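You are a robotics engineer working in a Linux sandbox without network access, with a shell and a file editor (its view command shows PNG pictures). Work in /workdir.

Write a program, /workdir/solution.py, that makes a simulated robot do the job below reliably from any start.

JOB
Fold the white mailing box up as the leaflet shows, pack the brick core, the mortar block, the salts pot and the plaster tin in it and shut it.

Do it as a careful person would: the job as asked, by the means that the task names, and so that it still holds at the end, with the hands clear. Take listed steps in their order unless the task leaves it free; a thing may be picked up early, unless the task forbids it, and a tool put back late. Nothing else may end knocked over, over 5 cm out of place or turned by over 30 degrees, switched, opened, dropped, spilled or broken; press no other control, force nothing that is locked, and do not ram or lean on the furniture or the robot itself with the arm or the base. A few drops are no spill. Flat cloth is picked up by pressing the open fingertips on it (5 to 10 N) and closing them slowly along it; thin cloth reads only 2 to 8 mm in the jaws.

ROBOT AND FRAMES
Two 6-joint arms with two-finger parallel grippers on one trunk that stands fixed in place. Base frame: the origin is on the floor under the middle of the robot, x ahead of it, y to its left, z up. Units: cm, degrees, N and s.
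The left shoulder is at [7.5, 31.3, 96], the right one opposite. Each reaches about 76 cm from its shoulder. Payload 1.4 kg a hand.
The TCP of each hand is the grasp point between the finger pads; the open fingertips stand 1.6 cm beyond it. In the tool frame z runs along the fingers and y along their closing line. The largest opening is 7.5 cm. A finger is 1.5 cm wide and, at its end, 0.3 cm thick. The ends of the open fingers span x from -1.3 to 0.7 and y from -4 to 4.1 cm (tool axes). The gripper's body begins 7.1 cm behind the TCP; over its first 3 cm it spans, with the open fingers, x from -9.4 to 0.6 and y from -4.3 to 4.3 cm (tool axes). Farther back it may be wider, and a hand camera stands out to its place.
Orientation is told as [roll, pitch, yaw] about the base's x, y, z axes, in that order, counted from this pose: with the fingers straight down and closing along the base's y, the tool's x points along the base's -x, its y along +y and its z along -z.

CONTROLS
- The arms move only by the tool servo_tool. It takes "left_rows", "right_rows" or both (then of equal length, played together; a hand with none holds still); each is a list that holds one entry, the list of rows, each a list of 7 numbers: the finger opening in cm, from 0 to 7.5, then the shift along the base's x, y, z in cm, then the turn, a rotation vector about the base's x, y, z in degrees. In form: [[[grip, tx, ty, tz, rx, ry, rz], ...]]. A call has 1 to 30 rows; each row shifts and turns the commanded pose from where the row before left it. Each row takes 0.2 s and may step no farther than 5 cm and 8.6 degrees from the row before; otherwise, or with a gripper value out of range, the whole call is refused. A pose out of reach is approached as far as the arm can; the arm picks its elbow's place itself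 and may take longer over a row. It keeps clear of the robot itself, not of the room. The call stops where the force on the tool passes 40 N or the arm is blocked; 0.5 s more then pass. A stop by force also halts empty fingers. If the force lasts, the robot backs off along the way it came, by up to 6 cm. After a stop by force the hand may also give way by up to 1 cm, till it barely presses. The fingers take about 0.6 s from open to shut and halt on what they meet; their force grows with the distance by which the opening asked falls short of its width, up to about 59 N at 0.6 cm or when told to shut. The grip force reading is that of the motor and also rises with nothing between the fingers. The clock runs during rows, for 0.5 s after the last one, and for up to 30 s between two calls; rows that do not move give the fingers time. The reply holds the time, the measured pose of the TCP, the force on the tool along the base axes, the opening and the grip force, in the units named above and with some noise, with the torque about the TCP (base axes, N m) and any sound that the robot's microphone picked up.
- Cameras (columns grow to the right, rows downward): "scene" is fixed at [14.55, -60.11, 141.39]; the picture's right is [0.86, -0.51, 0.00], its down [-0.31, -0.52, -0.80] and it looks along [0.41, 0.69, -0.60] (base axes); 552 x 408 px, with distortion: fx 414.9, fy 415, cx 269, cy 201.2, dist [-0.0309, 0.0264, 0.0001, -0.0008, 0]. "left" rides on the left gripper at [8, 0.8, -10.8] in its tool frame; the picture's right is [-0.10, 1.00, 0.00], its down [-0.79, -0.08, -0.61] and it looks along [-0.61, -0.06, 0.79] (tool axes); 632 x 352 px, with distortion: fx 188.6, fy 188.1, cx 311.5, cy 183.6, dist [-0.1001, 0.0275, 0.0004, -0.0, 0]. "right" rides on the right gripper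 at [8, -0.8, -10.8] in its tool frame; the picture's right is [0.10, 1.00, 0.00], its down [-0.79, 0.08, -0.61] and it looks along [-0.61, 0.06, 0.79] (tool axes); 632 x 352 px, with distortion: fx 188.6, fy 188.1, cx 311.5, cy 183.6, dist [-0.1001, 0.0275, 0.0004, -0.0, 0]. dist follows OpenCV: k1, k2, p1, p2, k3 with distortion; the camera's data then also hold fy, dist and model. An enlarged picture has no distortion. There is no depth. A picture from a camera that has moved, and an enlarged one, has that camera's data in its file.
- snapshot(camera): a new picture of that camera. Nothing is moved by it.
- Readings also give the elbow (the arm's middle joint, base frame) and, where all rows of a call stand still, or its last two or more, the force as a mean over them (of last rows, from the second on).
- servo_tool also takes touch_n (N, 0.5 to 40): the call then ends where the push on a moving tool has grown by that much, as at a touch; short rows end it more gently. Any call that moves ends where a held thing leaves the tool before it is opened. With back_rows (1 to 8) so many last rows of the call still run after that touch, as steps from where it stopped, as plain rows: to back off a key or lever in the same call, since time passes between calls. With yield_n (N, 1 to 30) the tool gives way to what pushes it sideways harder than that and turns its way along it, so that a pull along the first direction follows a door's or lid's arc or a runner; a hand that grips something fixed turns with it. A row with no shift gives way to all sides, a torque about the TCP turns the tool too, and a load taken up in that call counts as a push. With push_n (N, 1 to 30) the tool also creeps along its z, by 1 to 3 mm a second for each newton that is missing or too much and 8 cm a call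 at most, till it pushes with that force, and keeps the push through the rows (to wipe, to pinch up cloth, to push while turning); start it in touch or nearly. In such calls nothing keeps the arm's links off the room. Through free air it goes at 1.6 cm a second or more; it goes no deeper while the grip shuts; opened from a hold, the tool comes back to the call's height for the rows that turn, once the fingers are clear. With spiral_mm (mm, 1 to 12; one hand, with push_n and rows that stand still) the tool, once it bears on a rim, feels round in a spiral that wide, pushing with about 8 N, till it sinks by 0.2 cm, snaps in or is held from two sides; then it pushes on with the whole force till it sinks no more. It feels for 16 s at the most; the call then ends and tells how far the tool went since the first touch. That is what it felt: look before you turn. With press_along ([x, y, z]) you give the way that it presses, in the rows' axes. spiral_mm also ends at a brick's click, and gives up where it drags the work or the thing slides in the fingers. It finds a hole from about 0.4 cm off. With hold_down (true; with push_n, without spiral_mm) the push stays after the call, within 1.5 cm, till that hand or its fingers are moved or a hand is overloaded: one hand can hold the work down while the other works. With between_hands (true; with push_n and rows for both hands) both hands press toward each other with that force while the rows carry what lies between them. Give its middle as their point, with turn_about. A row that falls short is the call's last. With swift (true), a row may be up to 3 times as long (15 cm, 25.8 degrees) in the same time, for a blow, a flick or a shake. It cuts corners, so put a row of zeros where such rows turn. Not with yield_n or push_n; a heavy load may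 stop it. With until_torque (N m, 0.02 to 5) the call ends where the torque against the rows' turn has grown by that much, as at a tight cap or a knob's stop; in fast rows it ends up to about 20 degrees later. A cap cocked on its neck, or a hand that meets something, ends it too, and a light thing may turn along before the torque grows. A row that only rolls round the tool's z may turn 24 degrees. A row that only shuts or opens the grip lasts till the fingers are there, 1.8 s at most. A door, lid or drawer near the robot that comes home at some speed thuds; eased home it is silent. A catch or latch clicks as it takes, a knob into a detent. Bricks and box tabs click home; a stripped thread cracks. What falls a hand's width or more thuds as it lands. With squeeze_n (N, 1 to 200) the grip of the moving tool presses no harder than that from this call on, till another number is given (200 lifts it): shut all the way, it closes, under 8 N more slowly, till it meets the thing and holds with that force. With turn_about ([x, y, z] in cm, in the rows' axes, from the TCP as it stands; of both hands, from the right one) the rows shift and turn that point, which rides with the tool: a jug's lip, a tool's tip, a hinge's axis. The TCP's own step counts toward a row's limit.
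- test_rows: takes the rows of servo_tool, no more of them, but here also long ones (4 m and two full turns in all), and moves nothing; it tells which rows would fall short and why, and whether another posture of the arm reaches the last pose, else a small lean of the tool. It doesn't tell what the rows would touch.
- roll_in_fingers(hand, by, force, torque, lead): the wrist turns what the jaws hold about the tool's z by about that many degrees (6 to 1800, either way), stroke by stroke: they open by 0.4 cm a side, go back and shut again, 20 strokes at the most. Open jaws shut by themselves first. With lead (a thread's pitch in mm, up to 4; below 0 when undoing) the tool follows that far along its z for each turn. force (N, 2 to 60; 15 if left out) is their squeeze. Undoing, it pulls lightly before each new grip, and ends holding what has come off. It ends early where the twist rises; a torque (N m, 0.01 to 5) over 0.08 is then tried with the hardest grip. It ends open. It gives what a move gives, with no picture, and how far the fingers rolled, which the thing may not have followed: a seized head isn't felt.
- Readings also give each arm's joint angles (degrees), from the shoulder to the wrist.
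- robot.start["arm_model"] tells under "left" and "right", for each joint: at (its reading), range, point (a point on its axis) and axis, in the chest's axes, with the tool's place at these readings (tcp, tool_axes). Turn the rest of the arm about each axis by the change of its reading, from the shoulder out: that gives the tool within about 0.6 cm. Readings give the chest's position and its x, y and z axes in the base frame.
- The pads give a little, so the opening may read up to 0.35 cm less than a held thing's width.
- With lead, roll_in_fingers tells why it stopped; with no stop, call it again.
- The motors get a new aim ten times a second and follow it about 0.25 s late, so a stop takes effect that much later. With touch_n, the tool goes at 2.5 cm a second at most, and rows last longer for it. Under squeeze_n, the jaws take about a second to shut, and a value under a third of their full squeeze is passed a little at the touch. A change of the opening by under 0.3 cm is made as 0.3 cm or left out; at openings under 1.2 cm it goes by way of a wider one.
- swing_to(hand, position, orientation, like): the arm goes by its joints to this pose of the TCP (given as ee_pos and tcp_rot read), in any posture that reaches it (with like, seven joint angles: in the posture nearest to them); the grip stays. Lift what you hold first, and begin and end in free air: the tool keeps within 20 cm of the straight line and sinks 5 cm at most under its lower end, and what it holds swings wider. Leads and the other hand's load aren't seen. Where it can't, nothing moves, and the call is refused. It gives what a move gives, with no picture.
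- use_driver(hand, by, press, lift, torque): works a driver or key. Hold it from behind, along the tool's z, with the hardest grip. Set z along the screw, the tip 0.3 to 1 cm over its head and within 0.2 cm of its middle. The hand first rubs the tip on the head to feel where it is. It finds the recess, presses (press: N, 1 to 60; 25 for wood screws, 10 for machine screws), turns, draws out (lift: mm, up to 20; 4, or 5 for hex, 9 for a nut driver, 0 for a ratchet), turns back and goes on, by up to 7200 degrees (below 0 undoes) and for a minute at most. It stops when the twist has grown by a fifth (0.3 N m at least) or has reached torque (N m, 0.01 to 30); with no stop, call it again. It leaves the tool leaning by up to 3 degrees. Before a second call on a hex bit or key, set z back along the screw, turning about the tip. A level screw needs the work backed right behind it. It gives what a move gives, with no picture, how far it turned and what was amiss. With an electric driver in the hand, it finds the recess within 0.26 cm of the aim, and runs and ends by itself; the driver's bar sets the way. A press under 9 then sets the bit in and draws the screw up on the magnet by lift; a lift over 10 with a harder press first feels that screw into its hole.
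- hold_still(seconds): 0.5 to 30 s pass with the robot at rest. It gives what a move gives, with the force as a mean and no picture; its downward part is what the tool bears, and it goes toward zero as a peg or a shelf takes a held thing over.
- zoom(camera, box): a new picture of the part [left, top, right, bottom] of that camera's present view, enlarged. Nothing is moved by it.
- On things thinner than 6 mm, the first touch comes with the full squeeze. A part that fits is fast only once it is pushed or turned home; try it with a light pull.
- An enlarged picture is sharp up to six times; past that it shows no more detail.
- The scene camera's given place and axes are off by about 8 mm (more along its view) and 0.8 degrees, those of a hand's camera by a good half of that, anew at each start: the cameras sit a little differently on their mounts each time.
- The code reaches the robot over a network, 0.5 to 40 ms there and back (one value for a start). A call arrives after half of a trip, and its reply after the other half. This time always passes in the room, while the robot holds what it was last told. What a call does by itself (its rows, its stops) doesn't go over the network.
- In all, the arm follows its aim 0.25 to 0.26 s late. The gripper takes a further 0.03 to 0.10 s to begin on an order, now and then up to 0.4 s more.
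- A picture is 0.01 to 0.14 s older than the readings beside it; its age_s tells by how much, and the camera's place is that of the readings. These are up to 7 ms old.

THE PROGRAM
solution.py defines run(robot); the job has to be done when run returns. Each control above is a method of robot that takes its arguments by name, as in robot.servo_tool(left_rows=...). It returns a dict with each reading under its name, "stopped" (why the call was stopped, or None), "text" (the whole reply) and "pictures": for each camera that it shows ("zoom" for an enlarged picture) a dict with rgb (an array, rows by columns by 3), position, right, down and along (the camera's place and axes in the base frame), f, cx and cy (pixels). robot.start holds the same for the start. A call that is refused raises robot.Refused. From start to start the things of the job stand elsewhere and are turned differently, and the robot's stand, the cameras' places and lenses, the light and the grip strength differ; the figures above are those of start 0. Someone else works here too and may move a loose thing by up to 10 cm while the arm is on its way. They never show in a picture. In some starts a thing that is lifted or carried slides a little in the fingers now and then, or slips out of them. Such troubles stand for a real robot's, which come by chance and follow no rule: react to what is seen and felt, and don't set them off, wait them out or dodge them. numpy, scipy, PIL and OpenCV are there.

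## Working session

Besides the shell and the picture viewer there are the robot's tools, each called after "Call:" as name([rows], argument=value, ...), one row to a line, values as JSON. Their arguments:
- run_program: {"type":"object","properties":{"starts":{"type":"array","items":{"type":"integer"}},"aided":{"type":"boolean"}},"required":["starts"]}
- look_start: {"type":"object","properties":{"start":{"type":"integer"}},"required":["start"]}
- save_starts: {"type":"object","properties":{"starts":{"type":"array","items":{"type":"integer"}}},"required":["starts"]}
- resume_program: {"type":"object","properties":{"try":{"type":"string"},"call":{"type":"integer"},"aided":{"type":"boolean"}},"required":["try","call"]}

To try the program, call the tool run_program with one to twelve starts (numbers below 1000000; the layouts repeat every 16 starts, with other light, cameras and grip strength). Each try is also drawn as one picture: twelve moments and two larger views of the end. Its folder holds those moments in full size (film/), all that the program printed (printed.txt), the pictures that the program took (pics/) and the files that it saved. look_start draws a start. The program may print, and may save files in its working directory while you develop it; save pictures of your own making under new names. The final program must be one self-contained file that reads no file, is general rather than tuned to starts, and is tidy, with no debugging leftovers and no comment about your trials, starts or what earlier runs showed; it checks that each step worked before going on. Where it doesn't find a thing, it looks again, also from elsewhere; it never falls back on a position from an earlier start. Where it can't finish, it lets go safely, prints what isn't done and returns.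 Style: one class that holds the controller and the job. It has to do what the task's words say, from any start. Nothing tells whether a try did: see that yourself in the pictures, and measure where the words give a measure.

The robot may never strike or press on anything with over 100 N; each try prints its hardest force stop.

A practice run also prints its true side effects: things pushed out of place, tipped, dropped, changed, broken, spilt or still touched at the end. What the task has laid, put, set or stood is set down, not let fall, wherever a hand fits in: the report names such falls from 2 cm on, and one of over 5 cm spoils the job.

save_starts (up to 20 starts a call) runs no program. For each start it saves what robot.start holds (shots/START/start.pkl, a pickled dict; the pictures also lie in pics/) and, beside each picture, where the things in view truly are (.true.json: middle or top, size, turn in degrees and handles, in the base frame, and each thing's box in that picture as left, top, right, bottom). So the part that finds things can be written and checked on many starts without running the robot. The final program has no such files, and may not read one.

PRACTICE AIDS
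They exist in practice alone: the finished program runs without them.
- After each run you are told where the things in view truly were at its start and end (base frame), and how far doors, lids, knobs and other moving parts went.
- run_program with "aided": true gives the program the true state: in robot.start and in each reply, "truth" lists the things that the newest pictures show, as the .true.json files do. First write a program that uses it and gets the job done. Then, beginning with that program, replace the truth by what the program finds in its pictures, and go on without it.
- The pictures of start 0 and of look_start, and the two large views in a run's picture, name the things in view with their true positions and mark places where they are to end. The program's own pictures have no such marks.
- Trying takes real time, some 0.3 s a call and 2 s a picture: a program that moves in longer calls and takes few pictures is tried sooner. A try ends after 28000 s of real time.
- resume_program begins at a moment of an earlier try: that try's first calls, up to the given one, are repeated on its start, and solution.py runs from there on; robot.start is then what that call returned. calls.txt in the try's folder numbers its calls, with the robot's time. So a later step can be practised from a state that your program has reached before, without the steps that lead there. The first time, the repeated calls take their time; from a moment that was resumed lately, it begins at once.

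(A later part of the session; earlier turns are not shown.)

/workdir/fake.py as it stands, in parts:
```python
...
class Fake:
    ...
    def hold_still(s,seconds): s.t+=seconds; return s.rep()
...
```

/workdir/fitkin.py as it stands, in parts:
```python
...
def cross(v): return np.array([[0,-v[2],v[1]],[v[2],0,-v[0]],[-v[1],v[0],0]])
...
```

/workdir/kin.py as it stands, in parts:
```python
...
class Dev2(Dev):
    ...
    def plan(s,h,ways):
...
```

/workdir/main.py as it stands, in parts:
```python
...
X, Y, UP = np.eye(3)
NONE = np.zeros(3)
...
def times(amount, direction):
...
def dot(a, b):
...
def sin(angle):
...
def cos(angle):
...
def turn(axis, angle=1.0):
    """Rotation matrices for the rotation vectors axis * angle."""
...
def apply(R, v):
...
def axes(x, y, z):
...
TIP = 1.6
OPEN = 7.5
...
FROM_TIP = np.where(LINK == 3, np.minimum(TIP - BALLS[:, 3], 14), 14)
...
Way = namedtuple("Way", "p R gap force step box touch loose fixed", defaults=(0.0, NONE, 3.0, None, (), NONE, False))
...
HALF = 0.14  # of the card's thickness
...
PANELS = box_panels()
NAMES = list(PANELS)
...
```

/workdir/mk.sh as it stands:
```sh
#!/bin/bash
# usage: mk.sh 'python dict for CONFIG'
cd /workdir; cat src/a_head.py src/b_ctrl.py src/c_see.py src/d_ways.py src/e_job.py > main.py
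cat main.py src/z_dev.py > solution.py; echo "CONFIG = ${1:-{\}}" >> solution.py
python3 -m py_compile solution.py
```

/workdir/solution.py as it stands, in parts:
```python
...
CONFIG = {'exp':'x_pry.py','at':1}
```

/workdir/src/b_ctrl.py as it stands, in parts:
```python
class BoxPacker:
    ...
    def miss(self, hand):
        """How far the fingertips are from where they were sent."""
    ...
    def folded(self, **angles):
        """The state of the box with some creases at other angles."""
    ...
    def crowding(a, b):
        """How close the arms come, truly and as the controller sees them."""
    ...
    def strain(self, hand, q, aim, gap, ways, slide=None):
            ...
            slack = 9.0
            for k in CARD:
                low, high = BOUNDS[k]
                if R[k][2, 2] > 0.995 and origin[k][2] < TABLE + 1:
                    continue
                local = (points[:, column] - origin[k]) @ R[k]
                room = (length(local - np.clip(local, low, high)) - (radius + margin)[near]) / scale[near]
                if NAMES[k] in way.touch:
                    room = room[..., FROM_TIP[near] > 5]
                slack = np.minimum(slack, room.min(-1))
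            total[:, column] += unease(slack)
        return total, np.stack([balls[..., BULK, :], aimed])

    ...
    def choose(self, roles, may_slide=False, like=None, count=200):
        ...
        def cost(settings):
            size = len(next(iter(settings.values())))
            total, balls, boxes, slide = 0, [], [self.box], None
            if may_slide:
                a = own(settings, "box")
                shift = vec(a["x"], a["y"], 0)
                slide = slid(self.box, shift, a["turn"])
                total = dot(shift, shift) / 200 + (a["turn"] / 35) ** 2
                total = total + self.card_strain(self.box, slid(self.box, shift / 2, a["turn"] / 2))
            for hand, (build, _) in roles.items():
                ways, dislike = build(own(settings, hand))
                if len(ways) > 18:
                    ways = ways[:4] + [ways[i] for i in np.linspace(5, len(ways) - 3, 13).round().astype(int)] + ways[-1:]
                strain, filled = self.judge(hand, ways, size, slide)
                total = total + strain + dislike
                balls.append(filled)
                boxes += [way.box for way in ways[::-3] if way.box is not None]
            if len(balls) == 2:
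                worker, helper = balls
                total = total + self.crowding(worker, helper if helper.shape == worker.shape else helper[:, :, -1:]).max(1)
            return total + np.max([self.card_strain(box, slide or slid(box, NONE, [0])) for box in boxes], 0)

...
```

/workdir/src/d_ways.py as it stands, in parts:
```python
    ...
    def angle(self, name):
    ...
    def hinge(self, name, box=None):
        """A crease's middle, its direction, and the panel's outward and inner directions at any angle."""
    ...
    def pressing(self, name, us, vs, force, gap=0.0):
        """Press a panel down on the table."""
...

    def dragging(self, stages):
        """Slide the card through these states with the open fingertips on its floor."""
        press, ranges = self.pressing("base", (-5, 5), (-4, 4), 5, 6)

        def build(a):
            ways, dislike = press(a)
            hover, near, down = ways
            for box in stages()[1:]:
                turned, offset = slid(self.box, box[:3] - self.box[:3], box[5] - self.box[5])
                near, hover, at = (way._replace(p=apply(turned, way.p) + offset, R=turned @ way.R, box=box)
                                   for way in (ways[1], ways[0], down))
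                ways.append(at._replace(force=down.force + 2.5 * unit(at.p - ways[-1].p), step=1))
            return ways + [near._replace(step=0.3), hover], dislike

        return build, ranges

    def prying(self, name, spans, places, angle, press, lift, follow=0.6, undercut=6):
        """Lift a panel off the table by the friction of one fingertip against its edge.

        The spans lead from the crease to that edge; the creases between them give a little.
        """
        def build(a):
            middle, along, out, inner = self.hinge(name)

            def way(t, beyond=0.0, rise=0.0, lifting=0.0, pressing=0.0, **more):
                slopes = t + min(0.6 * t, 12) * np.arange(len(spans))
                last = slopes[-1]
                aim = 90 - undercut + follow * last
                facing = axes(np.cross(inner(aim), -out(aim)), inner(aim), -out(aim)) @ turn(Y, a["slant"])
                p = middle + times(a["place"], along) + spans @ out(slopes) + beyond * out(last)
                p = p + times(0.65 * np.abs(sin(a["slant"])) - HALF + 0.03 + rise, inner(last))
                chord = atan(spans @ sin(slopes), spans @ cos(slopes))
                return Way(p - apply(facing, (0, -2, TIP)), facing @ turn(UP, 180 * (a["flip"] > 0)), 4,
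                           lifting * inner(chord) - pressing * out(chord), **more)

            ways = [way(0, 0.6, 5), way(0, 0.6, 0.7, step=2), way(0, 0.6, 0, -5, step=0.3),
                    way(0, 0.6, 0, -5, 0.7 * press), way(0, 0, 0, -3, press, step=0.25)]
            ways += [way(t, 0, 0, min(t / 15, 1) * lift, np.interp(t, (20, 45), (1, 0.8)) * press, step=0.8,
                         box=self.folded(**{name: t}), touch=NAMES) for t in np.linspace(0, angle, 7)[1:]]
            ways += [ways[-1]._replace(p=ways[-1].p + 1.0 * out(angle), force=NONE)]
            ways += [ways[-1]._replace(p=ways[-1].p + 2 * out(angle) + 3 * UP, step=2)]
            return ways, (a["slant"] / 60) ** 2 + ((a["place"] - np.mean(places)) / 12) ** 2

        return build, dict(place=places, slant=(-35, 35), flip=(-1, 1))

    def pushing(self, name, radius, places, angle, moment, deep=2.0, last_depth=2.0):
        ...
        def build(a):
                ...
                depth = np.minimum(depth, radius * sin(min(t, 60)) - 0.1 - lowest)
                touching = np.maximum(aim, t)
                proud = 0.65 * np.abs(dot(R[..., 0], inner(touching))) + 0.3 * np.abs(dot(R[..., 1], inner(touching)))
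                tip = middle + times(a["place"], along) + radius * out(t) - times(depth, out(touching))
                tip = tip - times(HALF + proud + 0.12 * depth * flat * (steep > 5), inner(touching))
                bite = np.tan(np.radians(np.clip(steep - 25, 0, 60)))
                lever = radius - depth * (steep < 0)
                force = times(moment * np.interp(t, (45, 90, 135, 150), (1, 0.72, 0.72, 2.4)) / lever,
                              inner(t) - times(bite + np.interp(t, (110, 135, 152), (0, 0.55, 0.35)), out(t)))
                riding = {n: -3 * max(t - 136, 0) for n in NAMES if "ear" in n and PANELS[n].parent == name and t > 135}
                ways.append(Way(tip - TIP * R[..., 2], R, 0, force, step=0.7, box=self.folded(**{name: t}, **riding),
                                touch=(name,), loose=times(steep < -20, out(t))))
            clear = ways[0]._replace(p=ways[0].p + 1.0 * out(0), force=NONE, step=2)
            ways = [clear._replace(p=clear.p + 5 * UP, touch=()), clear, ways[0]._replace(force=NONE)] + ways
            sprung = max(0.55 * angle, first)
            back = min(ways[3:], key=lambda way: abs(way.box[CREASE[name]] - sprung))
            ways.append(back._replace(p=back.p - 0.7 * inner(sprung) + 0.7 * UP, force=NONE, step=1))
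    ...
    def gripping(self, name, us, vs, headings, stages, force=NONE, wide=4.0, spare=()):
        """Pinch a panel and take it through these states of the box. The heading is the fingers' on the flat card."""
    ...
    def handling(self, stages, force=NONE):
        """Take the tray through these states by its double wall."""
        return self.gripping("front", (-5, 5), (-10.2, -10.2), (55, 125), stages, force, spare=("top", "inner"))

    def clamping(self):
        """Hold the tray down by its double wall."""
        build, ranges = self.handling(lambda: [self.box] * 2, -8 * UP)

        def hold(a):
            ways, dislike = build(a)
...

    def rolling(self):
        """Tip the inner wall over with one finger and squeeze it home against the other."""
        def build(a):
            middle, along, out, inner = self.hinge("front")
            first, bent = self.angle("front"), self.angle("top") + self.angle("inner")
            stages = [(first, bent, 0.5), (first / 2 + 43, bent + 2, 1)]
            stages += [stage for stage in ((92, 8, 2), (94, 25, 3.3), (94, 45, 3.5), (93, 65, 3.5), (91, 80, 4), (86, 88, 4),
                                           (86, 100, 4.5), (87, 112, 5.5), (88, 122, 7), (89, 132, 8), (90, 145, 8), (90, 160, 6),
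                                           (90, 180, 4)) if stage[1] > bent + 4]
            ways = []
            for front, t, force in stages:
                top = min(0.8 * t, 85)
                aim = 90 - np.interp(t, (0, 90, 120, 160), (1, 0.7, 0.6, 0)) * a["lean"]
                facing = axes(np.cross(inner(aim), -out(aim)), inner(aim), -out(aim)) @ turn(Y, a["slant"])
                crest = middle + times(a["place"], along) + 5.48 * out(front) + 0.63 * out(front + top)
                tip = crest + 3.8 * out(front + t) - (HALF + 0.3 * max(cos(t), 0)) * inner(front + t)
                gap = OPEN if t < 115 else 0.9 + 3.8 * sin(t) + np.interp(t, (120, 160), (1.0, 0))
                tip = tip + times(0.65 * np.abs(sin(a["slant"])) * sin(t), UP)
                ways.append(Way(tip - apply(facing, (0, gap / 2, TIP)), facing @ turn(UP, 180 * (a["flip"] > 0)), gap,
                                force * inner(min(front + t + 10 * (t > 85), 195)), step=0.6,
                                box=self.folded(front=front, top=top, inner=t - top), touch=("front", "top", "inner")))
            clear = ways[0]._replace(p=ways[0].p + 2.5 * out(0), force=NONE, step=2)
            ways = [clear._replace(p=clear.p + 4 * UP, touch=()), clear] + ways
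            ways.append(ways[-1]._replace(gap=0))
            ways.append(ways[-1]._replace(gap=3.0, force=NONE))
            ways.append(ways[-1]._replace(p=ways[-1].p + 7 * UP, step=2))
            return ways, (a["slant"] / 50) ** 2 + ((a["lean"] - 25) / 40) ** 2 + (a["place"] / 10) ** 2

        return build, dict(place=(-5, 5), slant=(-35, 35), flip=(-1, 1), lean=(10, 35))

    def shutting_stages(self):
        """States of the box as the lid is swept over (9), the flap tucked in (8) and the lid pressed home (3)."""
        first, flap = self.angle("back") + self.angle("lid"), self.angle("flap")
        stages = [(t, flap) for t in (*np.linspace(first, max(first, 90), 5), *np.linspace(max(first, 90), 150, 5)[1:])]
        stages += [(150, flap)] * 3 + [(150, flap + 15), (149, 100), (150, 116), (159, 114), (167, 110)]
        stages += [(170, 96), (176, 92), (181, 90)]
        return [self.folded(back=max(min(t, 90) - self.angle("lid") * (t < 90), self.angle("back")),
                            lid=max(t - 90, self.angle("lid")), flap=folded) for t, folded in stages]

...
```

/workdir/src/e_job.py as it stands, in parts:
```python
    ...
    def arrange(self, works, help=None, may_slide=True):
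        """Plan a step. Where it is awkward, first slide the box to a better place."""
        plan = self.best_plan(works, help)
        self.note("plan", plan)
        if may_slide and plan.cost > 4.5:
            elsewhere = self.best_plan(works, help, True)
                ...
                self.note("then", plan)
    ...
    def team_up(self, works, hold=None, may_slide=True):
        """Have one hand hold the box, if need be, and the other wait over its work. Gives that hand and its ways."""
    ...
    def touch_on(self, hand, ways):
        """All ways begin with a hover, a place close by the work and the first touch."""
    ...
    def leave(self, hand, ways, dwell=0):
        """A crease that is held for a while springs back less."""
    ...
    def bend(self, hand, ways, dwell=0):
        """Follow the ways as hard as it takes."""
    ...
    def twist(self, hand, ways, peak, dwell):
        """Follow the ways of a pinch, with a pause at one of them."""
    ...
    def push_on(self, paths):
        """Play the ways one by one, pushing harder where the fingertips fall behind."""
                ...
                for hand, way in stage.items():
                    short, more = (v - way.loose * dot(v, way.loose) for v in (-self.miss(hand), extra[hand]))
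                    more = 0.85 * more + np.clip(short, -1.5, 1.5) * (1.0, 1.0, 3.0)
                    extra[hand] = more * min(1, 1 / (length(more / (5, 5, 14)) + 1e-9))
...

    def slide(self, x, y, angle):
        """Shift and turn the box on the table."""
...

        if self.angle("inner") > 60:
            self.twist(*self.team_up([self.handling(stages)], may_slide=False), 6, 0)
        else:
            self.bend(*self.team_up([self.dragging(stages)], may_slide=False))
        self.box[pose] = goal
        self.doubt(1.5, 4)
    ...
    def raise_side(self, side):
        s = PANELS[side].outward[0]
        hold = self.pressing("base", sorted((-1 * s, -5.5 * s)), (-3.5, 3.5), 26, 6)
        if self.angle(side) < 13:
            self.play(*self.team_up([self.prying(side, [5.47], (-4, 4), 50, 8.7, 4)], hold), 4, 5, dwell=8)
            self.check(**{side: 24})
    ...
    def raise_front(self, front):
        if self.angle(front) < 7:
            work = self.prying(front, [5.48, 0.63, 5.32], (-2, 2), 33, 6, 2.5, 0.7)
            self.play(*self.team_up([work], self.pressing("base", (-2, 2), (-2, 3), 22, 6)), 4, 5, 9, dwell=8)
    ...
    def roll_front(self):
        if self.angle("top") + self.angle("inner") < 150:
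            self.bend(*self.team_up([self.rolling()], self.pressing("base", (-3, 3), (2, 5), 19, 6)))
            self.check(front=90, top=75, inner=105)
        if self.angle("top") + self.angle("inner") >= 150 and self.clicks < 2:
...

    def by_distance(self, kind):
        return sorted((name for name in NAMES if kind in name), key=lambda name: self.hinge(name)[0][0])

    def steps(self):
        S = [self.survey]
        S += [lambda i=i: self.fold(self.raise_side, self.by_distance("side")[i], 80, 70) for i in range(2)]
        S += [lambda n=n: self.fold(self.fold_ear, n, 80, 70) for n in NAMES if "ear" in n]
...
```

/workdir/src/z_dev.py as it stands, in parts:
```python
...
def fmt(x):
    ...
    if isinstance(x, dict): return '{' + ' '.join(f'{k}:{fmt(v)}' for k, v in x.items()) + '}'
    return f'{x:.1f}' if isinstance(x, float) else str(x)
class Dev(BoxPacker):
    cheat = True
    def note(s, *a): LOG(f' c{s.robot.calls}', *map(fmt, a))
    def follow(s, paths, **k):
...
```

Call:
run_program(starts=[0,25,8], aided=true)

```text
start 0: the program ran to its end; ended at 290 s after 224 calls; force stops 2, the hardest at 40 N; side effects: none; picture: runs/061_start0/film.png
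truly, at the start (base frame, cm): white mailing box middle [47.0, 8.0, 74.1], turned 15.0 degrees; brick core middle [72.1, 39.1, 75.4], turned 20.0 degrees; white mailing box inside top [46.9, 8.2, 74.3], turned 15.0 degrees; mortar block middle [63.8, 52.3, 75.4], turned -166.0 degrees; salts pot middle [64.4, -23.9, 75.5], turned 43.0 degrees; plaster tin middle [45.7, -28.1, 75.3], turned 17.0 degrees; white mailing box left front ear middle [37.2, -5.2, 74.1], turned to -0.0 degrees (shut 90.0, open 0.0); white mailing box left side middle [34.5, 4.7, 74.1], turned to 0.0 degrees (shut 90.0, open 0.0); white mailing box lid flap middle [39.2, 36.8, 74.1], turned to 0.0 degrees (shut 90.0, open 0.0); white mailing box left lid wing middle [30.2, 24.9, 74.1], turned to 0.0 degrees (shut 90.0, open 0.0); white mailing box left back ear middle [31.8, 14.6, 74.1], turned to 0.0 degrees (shut 90.0, open 0.0); white mailing box front wall middle [49.7, -2.0, 74.1], turned to -0.0 degrees (shut 90.0, open 0.0); white mailing box wall top middle [50.5, -5.0, 74.1], turned to -0.0 degrees (shut 90.0, open 0.0); white mailing box inner wall middle [51.3, -7.9, 74.1], turned to -0.0 degrees (shut 90.0, open 0.0); white mailing box lid middle [41.7, 27.7, 74.1], turned to 0.0 degrees (shut 90.0, open 0.0); white mailing box back wall middle [44.2, 18.1, 74.1], turned to -0.0 degrees (shut 90.0, open 0.0)
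truly, at the end (base frame, cm): white mailing box middle [47.2, 8.1, 74.2], turned 15.0 degrees; brick core middle [72.1, 39.1, 75.4], turned 20.0 degrees; white mailing box inside top [47.2, 8.3, 74.3], turned 15.0 degrees; mortar block middle [63.8, 52.3, 75.4], turned -166.0 degrees; salts pot middle [64.4, -23.9, 75.5], turned 43.0 degrees; plaster tin middle [45.7, -28.1, 75.3], turned 17.0 degrees; white mailing box inner wall middle [51.6, -7.8, 74.2], turned to -0.1 degrees (shut 90.0, open 0.0); white mailing box wall top middle [50.8, -4.9, 74.2], turned to -0.0 degrees (shut 90.0, open 0.0); white mailing box back wall middle [44.5, 18.2, 74.2], turned to 0.0 degrees (shut 90.0, open 0.0); white mailing box front wall middle [50.0, -1.9, 74.2], turned to 0.1 degrees (shut 90.0, open 0.0); white mailing box right side middle [59.7, 11.5, 74.2], turned to 0.0 degrees (shut 90.0, open 0.0); white mailing box left front ear middle [37.5, -5.1, 74.2], turned to 0.0 degrees (shut 90.0, open 0.0); white mailing box right back ear middle [57.0, 21.4, 74.2], turned to 0.1 degrees (shut 90.0, open 0.0); white mailing box left side middle [34.8, 4.8, 74.2], turned to 0.0 degrees (shut 90.0, open 0.0); white mailing box left back ear middle [32.1, 14.7, 74.2], turned to 0.0 degrees (shut 90.0, open 0.0); white mailing box lid middle [41.9, 27.8, 74.2], turned to -0.0 degrees (shut 90.0, open 0.0)
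truly, parts that move: white mailing box left front ear turns from 90 (shut) to 0 (open) degrees: -0 at the start, -0 to -0 on the way, 0 at the end; white mailing box left side turns from 90 (shut) to 0 (open) degrees: 0 at the start, 0 to 10.6 on the way, 0 at the end; white mailing box lid flap turns from 90 (shut) to 0 (open) degrees: 0 at the start, 0 to 0 on the way, 0 at the end; white mailing box left lid wing turns from 90 (shut) to 0 (open) degrees: 0 at the start, 0 to 0 on the way, -0 at the end; white mailing box left back ear turns from 90 (shut) to 0 (open) degrees: 0 at the start, 0 to 0 on the way, 0 at the end; white mailing box front wall turns from 90 (shut) to 0 (open) degrees: -0 at the start, -0 to 10.7 on the way, 0.1 at the end; white mailing box wall top turns from 90 (shut) to 0 (open) degrees: -0 at the start, -0.2 to 9.1 on the way, -0 at the end; white mailing box inner wall turns from 90 (shut) to 0 (open) degrees: -0 at the start, -0.1 to 8.3 on the way, -0.1 at the end

start 25: the program ran to its end; ended at 350 s after 277 calls; force stops 0; side effects: none; picture: runs/061_start25/film.png
truly, at the start (base frame, cm): white mailing box middle [34.8, -6.1, 74.1], turned 35.0 degrees; brick core middle [30.9, 33.1, 75.4], turned 28.0 degrees; white mailing box inside top [34.7, -6.0, 74.3], turned 35.0 degrees; mortar block middle [54.2, 32.6, 75.4], turned -105.0 degrees; salts pot middle [44.9, -38.0, 75.5], turned 83.0 degrees; plaster tin middle [28.2, -36.4, 75.3], turned 119.0 degrees; white mailing box back wall middle [28.8, 2.4, 74.1], turned to -0.0 degrees (shut 90.0, open 0.0); white mailing box right back ear middle [39.5, 9.7, 74.1], turned to 0.0 degrees (shut 90.0, open 0.0); white mailing box lid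 middle [23.2, 10.5, 74.1], turned to -0.0 degrees (shut 90.0, open 0.0); white mailing box right lid wing middle [32.6, 17.6, 74.1], turned to 0.0 degrees (shut 90.0, open 0.0); white mailing box left front ear middle [30.1, -21.9, 74.1], turned to -0.0 degrees (shut 90.0, open 0.0); white mailing box right side middle [45.4, 1.3, 74.1], turned to -0.0 degrees (shut 90.0, open 0.0); white mailing box front wall middle [40.7, -14.7, 74.1], turned to -0.0 degrees (shut 90.0, open 0.0); white mailing box wall top middle [42.5, -17.2, 74.1], turned to -0.0 degrees (shut 90.0, open 0.0); white mailing box lid flap middle [17.8, 18.3, 74.1], turned to 0.0 degrees (shut 90.0, open 0.0); white mailing box inner wall middle [44.2, -19.7, 74.1], turned to -0.0 degrees (shut 90.0, open 0.0)
truly, at the end (base frame, cm): white mailing box middle [35.0, -6.1, 74.2], turned 36.0 degrees; brick core middle [30.9, 33.1, 75.4], turned 28.0 degrees; white mailing box inside top [34.9, -5.9, 74.3], turned 36.0 degrees; mortar block middle [54.2, 32.6, 75.4], turned -105.0 degrees; salts pot middle [44.9, -38.0, 75.5], turned 83.0 degrees; white mailing box inner wall middle [44.7, -19.5, 74.2], turned to -0.0 degrees (shut 90.0, open 0.0); white mailing box wall top middle [42.9, -17.1, 74.2], turned to -0.2 degrees (shut 90.0, open 0.0); white mailing box back wall middle [29.0, 2.4, 74.2], turned to 0.0 degrees (shut 90.0, open 0.0); white mailing box front wall middle [41.1, -14.6, 74.2], turned to 0.1 degrees (shut 90.0, open 0.0); white mailing box right side middle [45.5, 1.4, 74.2], turned to 0.0 degrees (shut 90.0, open 0.0); white mailing box right back ear middle [39.6, 9.8, 74.2], turned to 0.0 degrees (shut 90.0, open 0.0); white mailing box left side middle [24.5, -13.6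, 74.2], turned to 0.0 degrees (shut 90.0, open 0.0); white mailing box right front ear middle [51.5, -6.9, 74.2], turned to 0.0 degrees (shut 90.0, open 0.0); white mailing box left front ear middle [30.5, -21.9, 74.2], turned to 0.0 degrees (shut 90.0, open 0.0); white mailing box left back ear middle [18.6, -5.2, 74.2], turned to 0.0 degrees (shut 90.0, open 0.0); white mailing box lid middle [23.2, 10.5, 74.2], turned to -0.0 degrees (shut 90.0, open 0.0)
truly, parts that move: white mailing box back wall turns from 90 (shut) to 0 (open) degrees: -0 at the start, -0 to -0 on the way, 0 at the end; white mailing box right back ear turns from 90 (shut) to 0 (open) degrees: 0 at the start, 0 to 0 on the way, 0 at the end; white mailing box lid turns from 90 (shut) to 0 (open) degrees: -0 at the start, -0 to -0 on the way, -0 at the end; white mailing box right lid wing turns from 90 (shut) to 0 (open) degrees: 0 at the start, 0 to 0 on the way, -0 at the end; white mailing box left front ear turns from 90 (shut) to 0 (open) degrees: -0 at the start, -0 to -0 on the way, 0 at the end; white mailing box right side turns from 90 (shut) to 0 (open) degrees: -0 at the start, -0 to 9.7 on the way, 0 at the end; white mailing box front wall turns from 90 (shut) to 0 (open) degrees: -0 at the start, -0 to 10.8 on the way, 0.1 at the end; white mailing box wall top turns from 90 (shut) to 0 (open) degrees: -0 at the start, -0.2 to 8.2 on the way, -0.2 at the end

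start 8: the program ran to its end; ended at 270 s after 203 calls; force stops 0; side effects: none; picture: runs/061_start8/film.png
truly, at the start (base frame, cm): white mailing box middle [34.5, -4.3, 74.1], turned -4.0 degrees; brick core middle [30.4, 44.7, 75.4], turned -50.0 degrees; white mailing box inside top [34.6, -4.1, 74.3], turned -4.0 degrees; mortar block middle [28.7, 33.0, 75.4], turned -94.0 degrees; salts pot middle [45.8, -27.7, 75.5], turned -62.0 degrees; plaster tin middle [36.7, -35.8, 75.3], turned -37.0 degrees; white mailing box front wall middle [33.8, -14.7, 74.1], turned to -0.0 degrees (shut 90.0, open 0.0); white mailing box lid middle [36.1, 16.0, 74.1], turned to 0.0 degrees (shut 90.0, open 0.0); white mailing box wall top middle [33.5, -17.8, 74.1], turned to -0.0 degrees (shut 90.0, open 0.0); white mailing box back wall middle [35.3, 6.1, 74.1], turned to -0.0 degrees (shut 90.0, open 0.0); white mailing box left lid wing middle [24.4, 17.2, 74.1], turned to 0.0 degrees (shut 90.0, open 0.0); white mailing box inner wall middle [33.3, -20.8, 74.1], turned to -0.0 degrees (shut 90.0, open 0.0); white mailing box left front ear middle [20.9, -13.6, 74.1], turned to -0.0 degrees (shut 90.0, open 0.0); white mailing box left back ear middle [22.5, 6.9, 74.1], turned to 0.0 degrees (shut 90.0, open 0.0); white mailing box left side middle [21.7, -3.3, 74.1], turned to 0.0 degrees (shut 90.0, open 0.0); white mailing box lid flap middle [36.8, 25.4, 74.1], turned to 0.0 degrees (shut 90.0, open 0.0)
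truly, at the end (base frame, cm): white mailing box middle [33.5, -2.0, 74.2], turned -3.0 degrees; brick core middle [30.4, 44.7, 75.4], turned -50.0 degrees; white mailing box inside top [33.5, -1.8, 74.3], turned -3.0 degrees; mortar block middle [28.7, 33.0, 75.4], turned -94.0 degrees; salts pot middle [45.8, -27.7, 75.5], turned -62.0 degrees; plaster tin middle [36.7, -35.8, 75.3], turned -37.0 degrees; white mailing box inner wall middle [32.5, -18.5, 74.2], turned to -0.0 degrees (shut 90.0, open 0.0); white mailing box wall top middle [32.7, -15.5, 74.2], turned to -0.3 degrees (shut 90.0, open 0.0); white mailing box back wall middle [34.1, 8.4, 74.2], turned to 0.0 degrees (shut 90.0, open 0.0); white mailing box front wall middle [32.9, -12.4, 74.2], turned to 0.2 degrees (shut 90.0, open 0.0); white mailing box left side middle [20.6, -1.2, 74.2], turned to 0.0 degrees (shut 90.0, open 0.0); white mailing box left back ear middle [21.2, 9.0, 74.2], turned to 0.0 degrees (shut 90.0, open 0.0); white mailing box right front ear middle [45.8, -13.0, 74.2], turned to 0.0 degrees (shut 90.0, open 0.0); white mailing box right side middle [46.4, -2.8, 74.2], turned to 0.1 degrees (shut 90.0, open 0.0); white mailing box left front ear middle [20.0, -11.5, 74.2], turned to 0.0 degrees (shut 90.0, open 0.0); white mailing box right back ear middle [47.0, 7.5, 74.2], turned to 0.0 degrees (shut 90.0, open 0.0)
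truly, parts that move: white mailing box front wall turns from 90 (shut) to 0 (open) degrees: -0 at the start, -0 to 11.3 on the way, 0.2 at the end; white mailing box lid turns from 90 (shut) to 0 (open) degrees: 0 at the start, 0 to 0 on the way, -0 at the end; white mailing box wall top turns from 90 (shut) to 0 (open) degrees: -0 at the start, -0.3 to 9.6 on the way, -0.3 at the end; white mailing box back wall turns from 90 (shut) to 0 (open) degrees: -0 at the start, -0 to -0 on the way, 0 at the end; white mailing box left lid wing turns from 90 (shut) to 0 (open) degrees: 0 at the start, 0 to 0 on the way, 0 at the end; white mailing box inner wall turns from 90 (shut) to 0 (open) degrees: -0 at the start, -0.3 to 8.8 on the way, -0 at the end; white mailing box left front ear turns from 90 (shut) to 0 (open) degrees: -0 at the start, -0 to -0 on the way, 0 at the end; white mailing box left back ear turns from 90 (shut) to 0 (open) degrees: 0 at the start, 0 to 0 on the way, 0 at the end
```

```bash
cd /workdir; for r in 0 25 8; do echo "### $r"; grep -E '^X|plan|setback|Error' runs/061_start$r/log.txt | cut -c1-130; done
```

```text
### 0
 c35 plan 1.3 r{place:4.0 slant:27.4 flip:-0.8} l{u:1.0 v:3.4 heading:19.2 lean:0.5 tip:0.0}
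X side- base z0.28 10(0.9,-0.5)
X side- slow z0.27 1(0.9,-0.3) 1(0.9,-0.5) 3(0.9,-0.5) 4(0.9,-0.6) 7(0.9,-0.5) 9(0.9,-0.6)
X side- u14 z0.36 9(0.9,-0.6)
X side- u14slow z0.33 1(1.0,-0.3) 1(1.0,-0.5) 2(1.0,-0.5) 4(0.9,-0.6) 6(1.0,-0.6) 9(1.0,-0.5)
X side- u22 z0.43 9(1.1,-0.5)
X side- p.6 z0.36 0(3.2,1.2)
X side- u2 z0.28 11(0.8,-0.4)
 c112 plan 2.6 l{place:4.0 slant:18.7 flip:-0.1} r{u:-4.1 v:-3.5 heading:141.0 lean:-15.6 tip:0.0}
X side+ base z0.08 10(0.3,-0.1)
X side+ slow z0.40 -0(3.6,0.5) -0(4.3,0.4) 0(4.7,0.2) 0(5.1,0.0) 0(5.1,-0.2) 0(5.4,-0.3)
setback the arm stopped: stopped in row 1 (left hand): the force on the tool passed its limit at 40 N (the readings are from after
 c153 plan 0.4 r{place:-2.0 slant:-9.4 flip:-0.6} l{u:1.4 v:3.0 heading:36.5 lean:0.8 tip:0.0}
X front base z0.08 10(0.4,-0.0)
X front slow z0.05 2(0.3,-0.1) 3(0.4,-0.3) 5(0.4,-0.2) 7(0.4,-0.1) 8(0.4,0.0) 10(0.4,0.1)
X front u14 z0.14 11(0.3,0.3)
X front u14slow z0.11 2(0.2,-0.2) 2(0.1,-0.4) 5(0.2,-0.1) 6(0.2,-0.3) 8(0.3,-0.0) 10(0.2,-0.1)
X front u22 z0.13 -0(3.8,0.0)
X front p.6 z0.11 0(2.3,0.2)
X front u2 z0.07 10(0.2,0.1)
### 25
 c35 plan 5.0 r{place:4.0 slant:20.1 flip:-0.5} l{u:2.3 v:3.5 heading:0.0 lean:-2.3 tip:0.0}
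X side- base z0.24 12(0.4,-0.2)
X side- slow z0.22 1(0.3,-0.2) 2(0.4,-0.3) 4(0.4,-0.3) 6(0.4,-0.3) 8(0.4,-0.3) 12(0.4,-0.2)
X side- u14 z0.31 12(0.5,-0.2)
X side- u14slow z0.30 1(0.4,-0.1) 4(0.4,-0.1) 6(0.4,-0.1) 8(0.4,-0.2) 9(0.5,-0.3) 10(0.5,-0.4)
X side- u22 z0.38 10(0.6,-0.3)
X side- p.6 z0.29 0(4.0,0.8)
X side- u2 z0.31 12(0.3,-0.2)
 c113 plan 4.3 l{place:2.8 slant:17.1 flip:0.2} r{u:-5.5 v:-2.7 heading:-63.6 lean:4.3 tip:0.0}
X side+ base z0.22 9(0.3,-0.2)
X side+ slow z0.28 -0(0.2,0.0) 0(0.2,-0.2) 3(0.2,-0.2) 5(0.2,-0.2) 7(0.2,-0.1) 9(0.2,-0.2)
X side+ u14 z0.33 8(0.1,-0.2)
X side+ u14slow z0.30 -0(0.2,0.0) 0(0.2,-0.2) 1(0.2,-0.3) 4(0.2,-0.2) 7(0.2,-0.2) 10(0.2,-0.1)
X side+ u22 z0.41 9(0.1,-0.2)
X side+ p.6 z0.34 10(0.1,-0.2)
X side+ u2 z0.21 9(0.2,-0.2)
 c198 plan 4.4 r{place:0.4 slant:0.6 flip:-0.3} l{u:0.9 v:3.0 heading:64.0 lean:2.3 tip:0.0}
X front base z-0.03 10(0.1,-0.1)
X front slow z-0.06 1(0.1,-0.4) 4(0.1,-0.2) 5(0.0,-0.1) 7(0.1,-0.1) 8(0.1,-0.1) 10(0.1,0.1)
X front u14 z0.02 10(0.1,-0.0)
X front u14slow z0.01 1(0.4,-0.2) 3(0.4,-0.1) 5(0.4,-0.0) 6(0.4,-0.1) 8(0.4,0.0) 0(2.5,-0.2)
X front u22 z0.05 0(3.0,0.1)
X front p.6 z-0.01 11(0.1,0.0)
X front u2 z-0.01 0(2.1,-0.4)
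### 8
 c35 plan 11.4 r{place:-1.4 slant:-11.8 flip:1.0} l{u:3.0 v:2.2 heading:49.8 lean:6.2 tip:0.0}
setback the arm stopped: out of reach
 c43 plan 2.2 r{place:0.5 slant:-35.0 flip:-0.4} l{u:-5.0 v:2.5 heading:-93.2 lean:-3.3 tip:0.0}
X side+ base z0.11 11(0.2,-0.1)
X side+ slow z0.09 0(0.1,-0.2) 4(0.1,0.0) 5(0.1,-0.1) 8(0.1,-0.1) 11(0.1,0.0) 12(0.1,-0.0)
X side+ u14 z0.13 12(0.3,-0.1)
X side+ u14slow z0.14 0(0.2,-0.2) 3(0.2,-0.1) 5(0.2,-0.1) 7(0.2,-0.1) 9(0.2,-0.1) 12(0.2,-0.1)
X side+ u22 z2.01 0(5.5,0.9)
X side+ p.6 z0.17 12(0.5,-0.2)
X side+ u2 z0.18 10(0.4,-0.1)
 c125 plan 0.7 r{place:1.5 slant:-1.9 flip:-0.8} l{u:-1.5 v:3.0 heading:44.8 lean:6.3 tip:0.0}
X front base z-0.11 11(0.5,0.0)
X front slow z-0.12 2(0.4,-0.3) 4(0.4,-0.3) 6(0.4,-0.1) 7(0.4,-0.0) 9(0.5,-0.0) 10(0.5,-0.1)
X front u14 z-0.02 10(0.2,0.1)
X front u14slow z-0.05 2(0.1,-0.2) 4(0.2,-0.0) 6(0.2,0.2) 8(0.2,0.2) 9(0.2,0.1) 10(0.2,0.0)
X front u22 z-0.03 11(0.3,0.3)
X front p.6 z-0.09 11(0.5,0.0)
X front u2 z-0.01 10(0.1,0.1)
```

```bash
cd /workdir
python3 - <<'E'
import re
def sub(path, old, new, count=1):
    s=open(path).read(); assert old in s, (path, old[:60]); open(path,'w').write(s.replace(old,new,count))
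W='src/d_ways.py'; J='src/e_job.py'; C='src/b_ctrl.py'
s=open(W).read()
a=s.index('    def dragging('); b=s.index('    def prying(')
open(W,'w').write(s[:a]+s[b:])
sub(W,'''            middle, along, out, inner = self.hinge(name)

            def way(t, beyond=0.0, rise=0.0, lifting=0.0, pressing=0.0, **more):''','''            middle, along, out, inner = self.hinge(name)

            def way(t, beyond=0.0, rise=0.0, lifting=0.0, share=0.0, **more):''')
sub(W,"lifting * inner(chord) - pressing * out(chord), **more)","lifting * inner(chord) - times(share * press * a[\"effort\"], out(chord)), **more)")
sub(W,'''way(0, 0.6, 0, -5, 0.7 * press), way(0, 0, 0, -3, press, step=0.25)]''','''way(0, 0.6, 0, -5, 0.6), way(0, 0, 0, -3, 1, step=0.25)]''')
sub(W,"np.interp(t, (20, 45), (1, 0.8)) * press, step=0.8,","np.interp(t, (25, 45), (1, 0.7)), step=0.8,")
sub(W,'''            return ways, (a["slant"] / 60) ** 2 + ((a["place"] - np.mean(places)) / 12) ** 2

        return build, dict(place=places, slant=(-35, 35), flip=(-1, 1))''','''            return ways, (a["slant"] / 35) ** 2 + (a["place"] / 12) ** 2 + 6 * (1 - a["effort"])

        return build, dict(place=places, slant=(-35, 35), flip=(-1, 1), effort=(0.8, 1))''')
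sub(W,"np.interp(t, (110, 135, 152), (0, 0.55, 0.35))","np.interp(t, (110, 135, 152), (0, 0.25, 0.2))")
# handling
sub(W,'''        """Take the tray through these states by its double wall."""
        return self.gripping("front", (-5, 5), (-10.2, -10.2), (55, 125), stages, force, spare=("top", "inner"))
''','''        """Take the tray through these states by its double wall."""
        return self.gripping("front", (-5, 5), (-10.2, -10.2), (55, 125), stages, force, spare=("top", "inner"))

    def towing(self, side, stages):
        """Take the box through these states by a side wall."""
        s = PANELS[side].outward[0]
        return self.gripping(side, (13.2 * s, 13.2 * s), (-4, 4), (55 + 90 * s, 125 + 90 * s), stages)
''')
s=open(W).read()
a=s.index('    def rolling('); b=s.index('    def shutting_stages(')
s=s[:a]+'''    def rolling(self):
        """Tip the inner wall over with one finger and squeeze it home against the other, right down at the floor."""
        def build(a):
            middle, along, out, inner = self.hinge("front")
            first, bent = self.angle("front"), self.angle("top") + self.angle("inner")
            stages = [(first, bent, 0.5), (first / 2 + 43, bent + 2, 1)]
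            stages += [stage for stage in ((92, 8, 2), (94, 25, 3.3), (94, 45, 3.5), (93, 65, 3.5), (91, 80, 4), (86, 88, 4),
                                           (86, 100, 4.5), (87, 112, 5.5), (88, 122, 6), (89, 132, 6), (90, 145, 6), (90, 157, 6),
                                           (90, 180, 6)) if stage[1] > bent + 4]
            ways = []
            for front, t, force in stages:
                top = min(0.8 * t, 85)
                aim = 90 - np.interp(t, (0, 90, 120, 150), (1, 0.7, 0.6, 0)) * a["lean"]
                facing = axes(np.cross(inner(aim), -out(aim)), inner(aim), -out(aim)) @ turn(Y, a["slant"])
                crest = middle + times(a["place"], along) + 5.48 * out(front) + 0.63 * out(front + top)
                reach = np.interp(t, (112, 145, 157, 180), (3.8, 5.2, 5.3, 4.9))
                tip = crest + reach * out(front + t) - (HALF + 0.3 * max(cos(t), 0)) * inner(front + t)
                gap = OPEN if t < 115 else 0.9 + reach * sin(t) + np.interp(t, (120, 160), (1.0, 0))
                tip = tip + times(0.65 * np.abs(sin(a["slant"])) * sin(min(t, 90)), UP)
                ways.append(Way(tip - apply(facing, (0, gap / 2, TIP)), facing @ turn(UP, 180 * (a["flip"] > 0)), gap,
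                                force * inner(min(front + t + 10 * (t > 85), 195)), step=0.6,
                                box=self.folded(front=front, top=top, inner=t - top), touch=("front", "top", "inner")))
            clear = ways[0]._replace(p=ways[0].p + 2.5 * out(0), force=NONE, step=2)
            ways = [clear._replace(p=clear.p + 4 * UP, touch=()), clear] + ways
            ways.append(ways[-1]._replace(gap=3.0, force=NONE))
            ways.append(ways[-1]._replace(p=ways[-1].p + 8 * UP, step=2))
            return ways, (a["slant"] / 40) ** 2 + ((a["lean"] - 25) / 40) ** 2 + (a["place"] / 10) ** 2

        return build, dict(place=(-5, 5), slant=(-35, 35), flip=(-1, 1), lean=(10, 35))

'''+s[b:]
open(W,'w').write(s)
sub(C,"room = room[..., FROM_TIP[near] > 5]","room = room[..., FROM_TIP[near] > 5 + (NAMES[k] in (\"top\", \"inner\", \"front\"))]")
sub(C,'''                total = total + self.crowding(worker, helper if helper.shape == worker.shape else helper[:, :, -1:]).max(1)
''','''                if helper.shape == worker.shape:
                    total = total + self.crowding(worker, helper).max(1)
                else:
                    total = total + np.maximum(self.crowding(worker, helper[:, :, -1:]).max(1),
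                                               self.crowding(worker[:, :, -1:], helper).max(1))
''')
sub(J,'''                    short, more = (v - way.loose * dot(v, way.loose) for v in (-self.miss(hand), extra[hand]))
                    more = 0.85 * more + np.clip''','''                    short = -self.miss(hand)
                    short -= way.loose * np.clip(dot(short, way.loose), -0.5, 0.5)
                    more = 0.85 * extra[hand] + np.clip''')
sub(J,'''        if self.angle("inner") > 60:
            self.twist(*self.team_up([self.handling(stages)], may_slide=False), 6, 0)
        else:
            self.bend(*self.team_up([self.dragging(stages)], may_slide=False))
''','''        self.twist(*self.team_up(self.handles(stages), may_slide=False), 6, 0)
''')
sub(J,'''    def slide(self, x, y, angle):''','''    def handles(self, stages=None):
        """The ways in which the box can be taken hold of as it is now."""
        if self.clicks >= 2:
            return [self.handling(stages)]
        return [self.towing(side, stages) for side in ("side+", "side-") if self.angle(side) > 55]

    def slide(self, x, y, angle):''')
sub(J,"if may_slide and plan.cost > 4.5:","if may_slide and plan.cost > 4.5 and self.handles():")
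sub(J,"self.prying(side, [5.47], (-4, 4), 50, 8.7, 4)","self.prying(side, [5.47], (-4, 4), 50, 11.3, 4)")
sub(J,"(-2, 2), 33, 6, 2.5, 0.7)","(-2, 2), 33, 8.5, 2.5, 0.7)")
sub(J,"(-3.5, 3.5), 26, 6)","(-3.5, 3.5), 25, 6)")
sub(J,'''            self.bend(*self.team_up([self.rolling()], self.pressing("base", (-3, 3), (2, 5), 19, 6)))
''','''            hand, ways = self.team_up([self.rolling()], self.pressing("base", (-3, 3), (2, 5), 19, 6))
            self.touch_on(hand, ways)
            self.push_on({hand: ways[3:-3]})
            for _ in range(4):
                self.follow({hand: [ways[-3]._replace(gap=1.9), ways[-3]._replace(gap=0)]})
                self.reading = self.robot.hold_still(seconds=1)
                self.note("gap", self.reading[hand + "_finger_gap"], self.reading[hand + "_grip_force"])
            self.leave(hand, ways[-2:])
''')
sub(J,'''    def by_distance(self, kind):
        return sorted((name for name in NAMES if kind in name), key=lambda name: self.hinge(name)[0][0])
''','''    def by_ease(self, kind):
        """The panels of a kind that are still to be folded, the handiest first."""
        return sorted((name for name in NAMES if kind in name),
                      key=lambda name: (self.angle(name) > 60, abs(self.hinge(name)[0][0] - 37)))
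''')
sub(J,'''self.by_distance("side")[i], 80, 70) for i in range(2)]''','''self.by_ease("side")[0], 80, 70) for i in range(2)]''')
E
sed -i "s/LOG(f' c{s.robot.calls}', \*map(fmt, a))/LOG(f' c{s.robot.calls}', *map(fmt, a))/; s/return f'{x:.1f}' if isinstance/return f'{x:.2g}' if isinstance(x, float) and abs(x) < 10 else f'{x:.0f}' if isinstance/" src/z_dev.py
./mk.sh "{'resume':{13:'060_start13/state10',31:'060_start31/state10'},'until':11}"
```

```text
(no output)
```

Call:
resume_program(try="060_start13", call=458, aided=true)

```text
start 13: the program ran to its end; ended at 846 s after 86 calls; force stops 1, the hardest at 57 N; side effects: none; picture: runs/062_start13/film.png
truly, at the start (base frame, cm): white mailing box middle [39.9, 9.0, 74.1], turned -14.0 degrees; brick core middle [25.4, 35.9, 75.4], turned -158.0 degrees; white mailing box inside top [40.0, 9.2, 74.3], turned -14.0 degrees; mortar block middle [45.1, 43.5, 75.4], turned -88.0 degrees; salts pot middle [50.9, -18.4, 75.5], turned -113.0 degrees; plaster tin middle [32.3, -19.5, 75.3], turned 115.0 degrees; white mailing box left lid wing middle [33.6, 31.9, 74.1], turned to 0.0 degrees (shut 90.0, open 0.0); white mailing box left front ear middle [24.9, 2.3, 74.2], turned to 0.0 degrees (shut 90.0, open 0.0); white mailing box inner wall middle [35.8, -7.0, 74.2], turned to -0.0 degrees (shut 90.0, open 0.0); white mailing box wall top middle [36.6, -4.1, 74.2], turned to -0.0 degrees (shut 90.0, open 0.0); white mailing box lid middle [45.0, 28.7, 74.1], turned to 0.0 degrees (shut 90.0, open 0.0); white mailing box left back ear middle [30.0, 22.1, 74.1], turned to 0.0 degrees (shut 90.0, open 0.0); white mailing box front wall middle [37.3, -1.1, 74.2], turned to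 0.0 degrees (shut 90.0, open 0.0); white mailing box lid flap middle [47.3, 37.8, 74.1], turned to -0.0 degrees (shut 90.0, open 0.0); white mailing box back wall middle [42.5, 19.1, 74.1], turned to -0.0 degrees (shut 90.0, open 0.0); white mailing box left side middle [27.4, 12.2, 74.1], turned to 0.0 degrees (shut 90.0, open 0.0)
truly, at the end (base frame, cm): white mailing box middle [44.2, 10.0, 74.2], turned -8.0 degrees; brick core middle [25.4, 35.9, 75.4], turned -158.0 degrees; white mailing box inside top [44.2, 10.1, 74.3], turned -8.0 degrees; mortar block middle [45.2, 44.3, 75.4], turned -98.0 degrees; salts pot middle [50.9, -18.4, 75.5], turned -113.0 degrees; plaster tin middle [32.3, -19.5, 75.3], turned 115.0 degrees; white mailing box wall top middle [43.2, 2.7, 79.7], turned to 89.2 degrees (shut 90.0, open 0.0); white mailing box inner wall middle [43.3, 3.1, 77.0], turned to 90.0 degrees (shut 90.0, open 0.0); white mailing box front wall middle [43.2, 2.4, 76.9], turned to 89.5 degrees (shut 90.0, open 0.0); white mailing box left front ear middle [36.1, 3.7, 76.9], turned to 89.6 degrees (shut 90.0, open 0.0); white mailing box left side middle [34.1, 11.3, 76.9], turned to 90.2 degrees (shut 90.0, open 0.0); white mailing box right side middle [54.3, 8.6, 76.9], turned to 89.2 degrees (shut 90.0, open 0.0); white mailing box left back ear middle [38.0, 18.0, 76.9], turned to 93.2 degrees (shut 90.0, open 0.0); white mailing box right back ear middle [52.3, 16.1, 76.9], turned to 92.7 degrees (shut 90.0, open 0.0); white mailing box back wall middle [45.6, 20.3, 74.2], turned to 0.0 degrees (shut 90.0, open 0.0); leaflet middle [71.6, 1.1, 87.3], turned -88.0 degrees
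truly, parts that move: white mailing box left lid wing turns from 90 (shut) to 0 (open) degrees: 0 at the start, 0 to 0 on the way, 0 at the end; white mailing box left front ear turns from 90 (shut) to 0 (open) degrees: 0 at the start, -44.6 to 156.5 on the way, 89.6 at the end; white mailing box inner wall turns from 90 (shut) to 0 (open) degrees: -0 at the start, -0.3 to 110.9 on the way, 90 at the end; white mailing box wall top turns from 90 (shut) to 0 (open) degrees: -0 at the start, -0.6 to 97.1 on the way, 89.2 at the end; white mailing box lid turns from 90 (shut) to 0 (open) degrees: 0 at the start, 0 to 0 on the way, -0 at the end; white mailing box left back ear turns from 90 (shut) to 0 (open) degrees: 0 at the start, -44.5 to 156.5 on the way, 93.2 at the end; white mailing box front wall turns from 90 (shut) to 0 (open) degrees: 0 at the start, -7.1 to 91.1 on the way, 89.5 at the end; white mailing box lid flap turns from 90 (shut) to 0 (open) degrees: -0 at the start, -0 to -0 on the way, 0 at the end
```

```bash
cd /workdir; cut -c1-130 runs/062_*/log.txt | tail -n +8 | head -50
```

```text
   . c472 r z7.5 -0.2 -0.7 0.2 F 0.5 4.6 -3.7 g 7.26 | fe-=105 fe+=94 top=24 at=43.3,5.9,-12/0
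   . c473 r z7.5 -0.2 -1.4 1.4 F 1.3 8.6 -10.8 g 7.25 | 
   . c474 r z7.4 -0.1 -1.3 1.4 F 1.4 9.7 -14.6 g 7.26 | 
   . c475 r z7.3 -0.1 -1.2 1.5 F 1.3 10.6 -18.2 g 7.25 | 
   . c476 r z7.2 -0.0 -1.3 2.4 F 1.2 11.9 -24.6 g 7.26 | top=26
   . c477 r z7.2 -0.1 -1.3 2.4 F 1.2 12.1 -25.4 g 7.26 | 
   . c478 r z7.2 -0.0 -1.3 2.4 F 1.1 11.9 -25.5 g 7.26 | 
   ## c479 stopped stopped in row 9 (right hand): the force on the tool passed its limit at 57 N (the readings are from after the 
 c483 setback the arm stopped: stopped in row 9 (right hand): the force on the tool passed its limit at 57 N (the readings are fro
   POSE OFF [ 42.49   6.   -11.56] [44.3, 9.2] -8.0
 c486 check 404/457  @ 43.5 9.5 -7.3
 c486 try roll_front
 c486 plan 3.9 r{place:-0.14 slant:-13 flip:-0.78 lean:32} l{u:-2.7 v:4.4 heading:-73 lean:-32 tip:0}
   . c489 l z0.0 -0.5 0.4 -0.0 F 1.5 -0.9 -19.5 g 5.84 | front=52 inner=1 fe-=93 fe+=89 top=13 at=44.3,9.2,-8/0
   . c498 r z6.5 0.1 0.1 0.1 F -0.3 -0.2 0.4 g 7.49 | 
   . c499 r z7.6 -0.1 0.0 -0.2 F -0.4 -0.1 1.3 g 7.49 | front=70
   . c500 r z7.7 -0.1 -0.1 -0.3 F 0.2 2.8 -0.7 g 7.47 | front=91 inner=7 fe+=92 top=23
   . c501 r z7.1 -0.1 -0.4 -0.2 F 0.7 3.7 -2.4 g 7.47 | inner=12 fe-=104 fe+=95 top=34
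   . c502 r z6.1 -0.1 -0.3 -0.0 F 0.7 3.0 -3.0 g 7.48 | fe-=106 fe+=98 top=51
   . c503 r z5.7 -0.0 -0.3 0.5 F 1.2 3.5 -6.0 g 7.49 | inner=16 fe-=108 top=53
   . c504 r z5.4 0.0 -0.1 0.3 F 1.0 3.3 -6.8 g 7.49 | inner=20
   . c505 r z5.2 0.2 0.3 0.4 F 0.6 1.3 -7.2 g 7.5 | top=55
   . c506 r z4.0 0.2 0.4 0.1 F -0.1 -1.2 -6.6 g 7.5 | inner=22 fe-=95 s+=87 top=74
   . c507 r z2.4 0.1 -0.2 -0.7 F -0.8 -2.1 -5.4 g 7.5 | front=88 inner=26 fe-=90 fe+=90 s+=90 top=97
   . c508 r z2.6 0.1 -0.1 -0.6 F -0.7 -1.8 -3.5 g 7.5 | 
   . c509 r z2.7 0.1 -0.1 -0.5 F -0.7 -1.6 -2.0 g 7.5 | inner=24
   . c510 r z3.0 0.0 -0.1 0.2 F 0.0 -0.3 -4.7 g 5.46 | 
   . c511 r z2.5 -0.0 0.3 0.3 F 0.0 -1.1 -5.0 g 5.18 | inner=29
   . c512 r z0.3 -0.2 0.1 -0.9 F -0.5 -2.3 -1.9 g 4.23 | inner=50
   . c513 r z0.5 -0.2 0.0 -0.9 F -0.3 -2.4 0.5 g 4.23 | 
   . c514 r z0.8 -0.2 0.2 -0.7 F 0.1 -2.4 1.8 g 4.23 | inner=46
   . c515 r z0.8 -0.2 -0.0 -0.3 F 0.6 -2.2 1.7 g 3.07 | inner=60
   . c516 r z0.7 -0.1 0.2 0.1 F 0.2 -1.9 -5.7 | front=90 inner=110 s+=88 top=71 at=44.4,9.2,-8/0
 c517 gap 0.86 40
   . c518 r z0.3 -0.1 0.1 -0.4 F -0.2 -2.4 -3.5 | 
 c519 gap 0.85 43
   . c520 r z0.3 -0.2 -0.0 -0.4 F -0.3 -2.3 -3.3 | at=44.4,9.1,-8/0
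 c521 gap 0.85 43
   . c522 r z0.3 -0.2 -0.0 -0.4 F -0.3 -2.2 -3.4 | 
 c523 gap 0.84 51
   . c524 r | top=69
 c528 check 505/639 front=90 top=70 inner=109 @ 43.6 9.2 -7.5
 c528 plan 0.8 l{place:-0.55 slant:-2.3 flip:-1}
   . c534 l z3.6 -0.3 0.2 -0.3 F -0.2 0.2 2.3 g 1.57 | 
   . c539 l z3.9 0.1 0.1 0.1 F -0.0 -0.1 -0.5 | at=44.4,9.0,-8/0
   ## c540 heard: click, click
   . c540 l z3.3 0.1 0.5 -0.1 F 1.1 -0.4 -3.0 | inner=90 top=90 at=44.2,9.8,-8/0
   . c541 l | at=44.2,10.0,-8/0
 c544 check 639/786 front=90 top=90 inner=91 @ 43.4 10.0 -7.2
== end call 544 t=846 cpu=13 front=90 inner=90 be-=93 fe-=90 s-=90 be+=93 fe+=90 s+=89 top=89 at=44.2,10.0,-8/0
```

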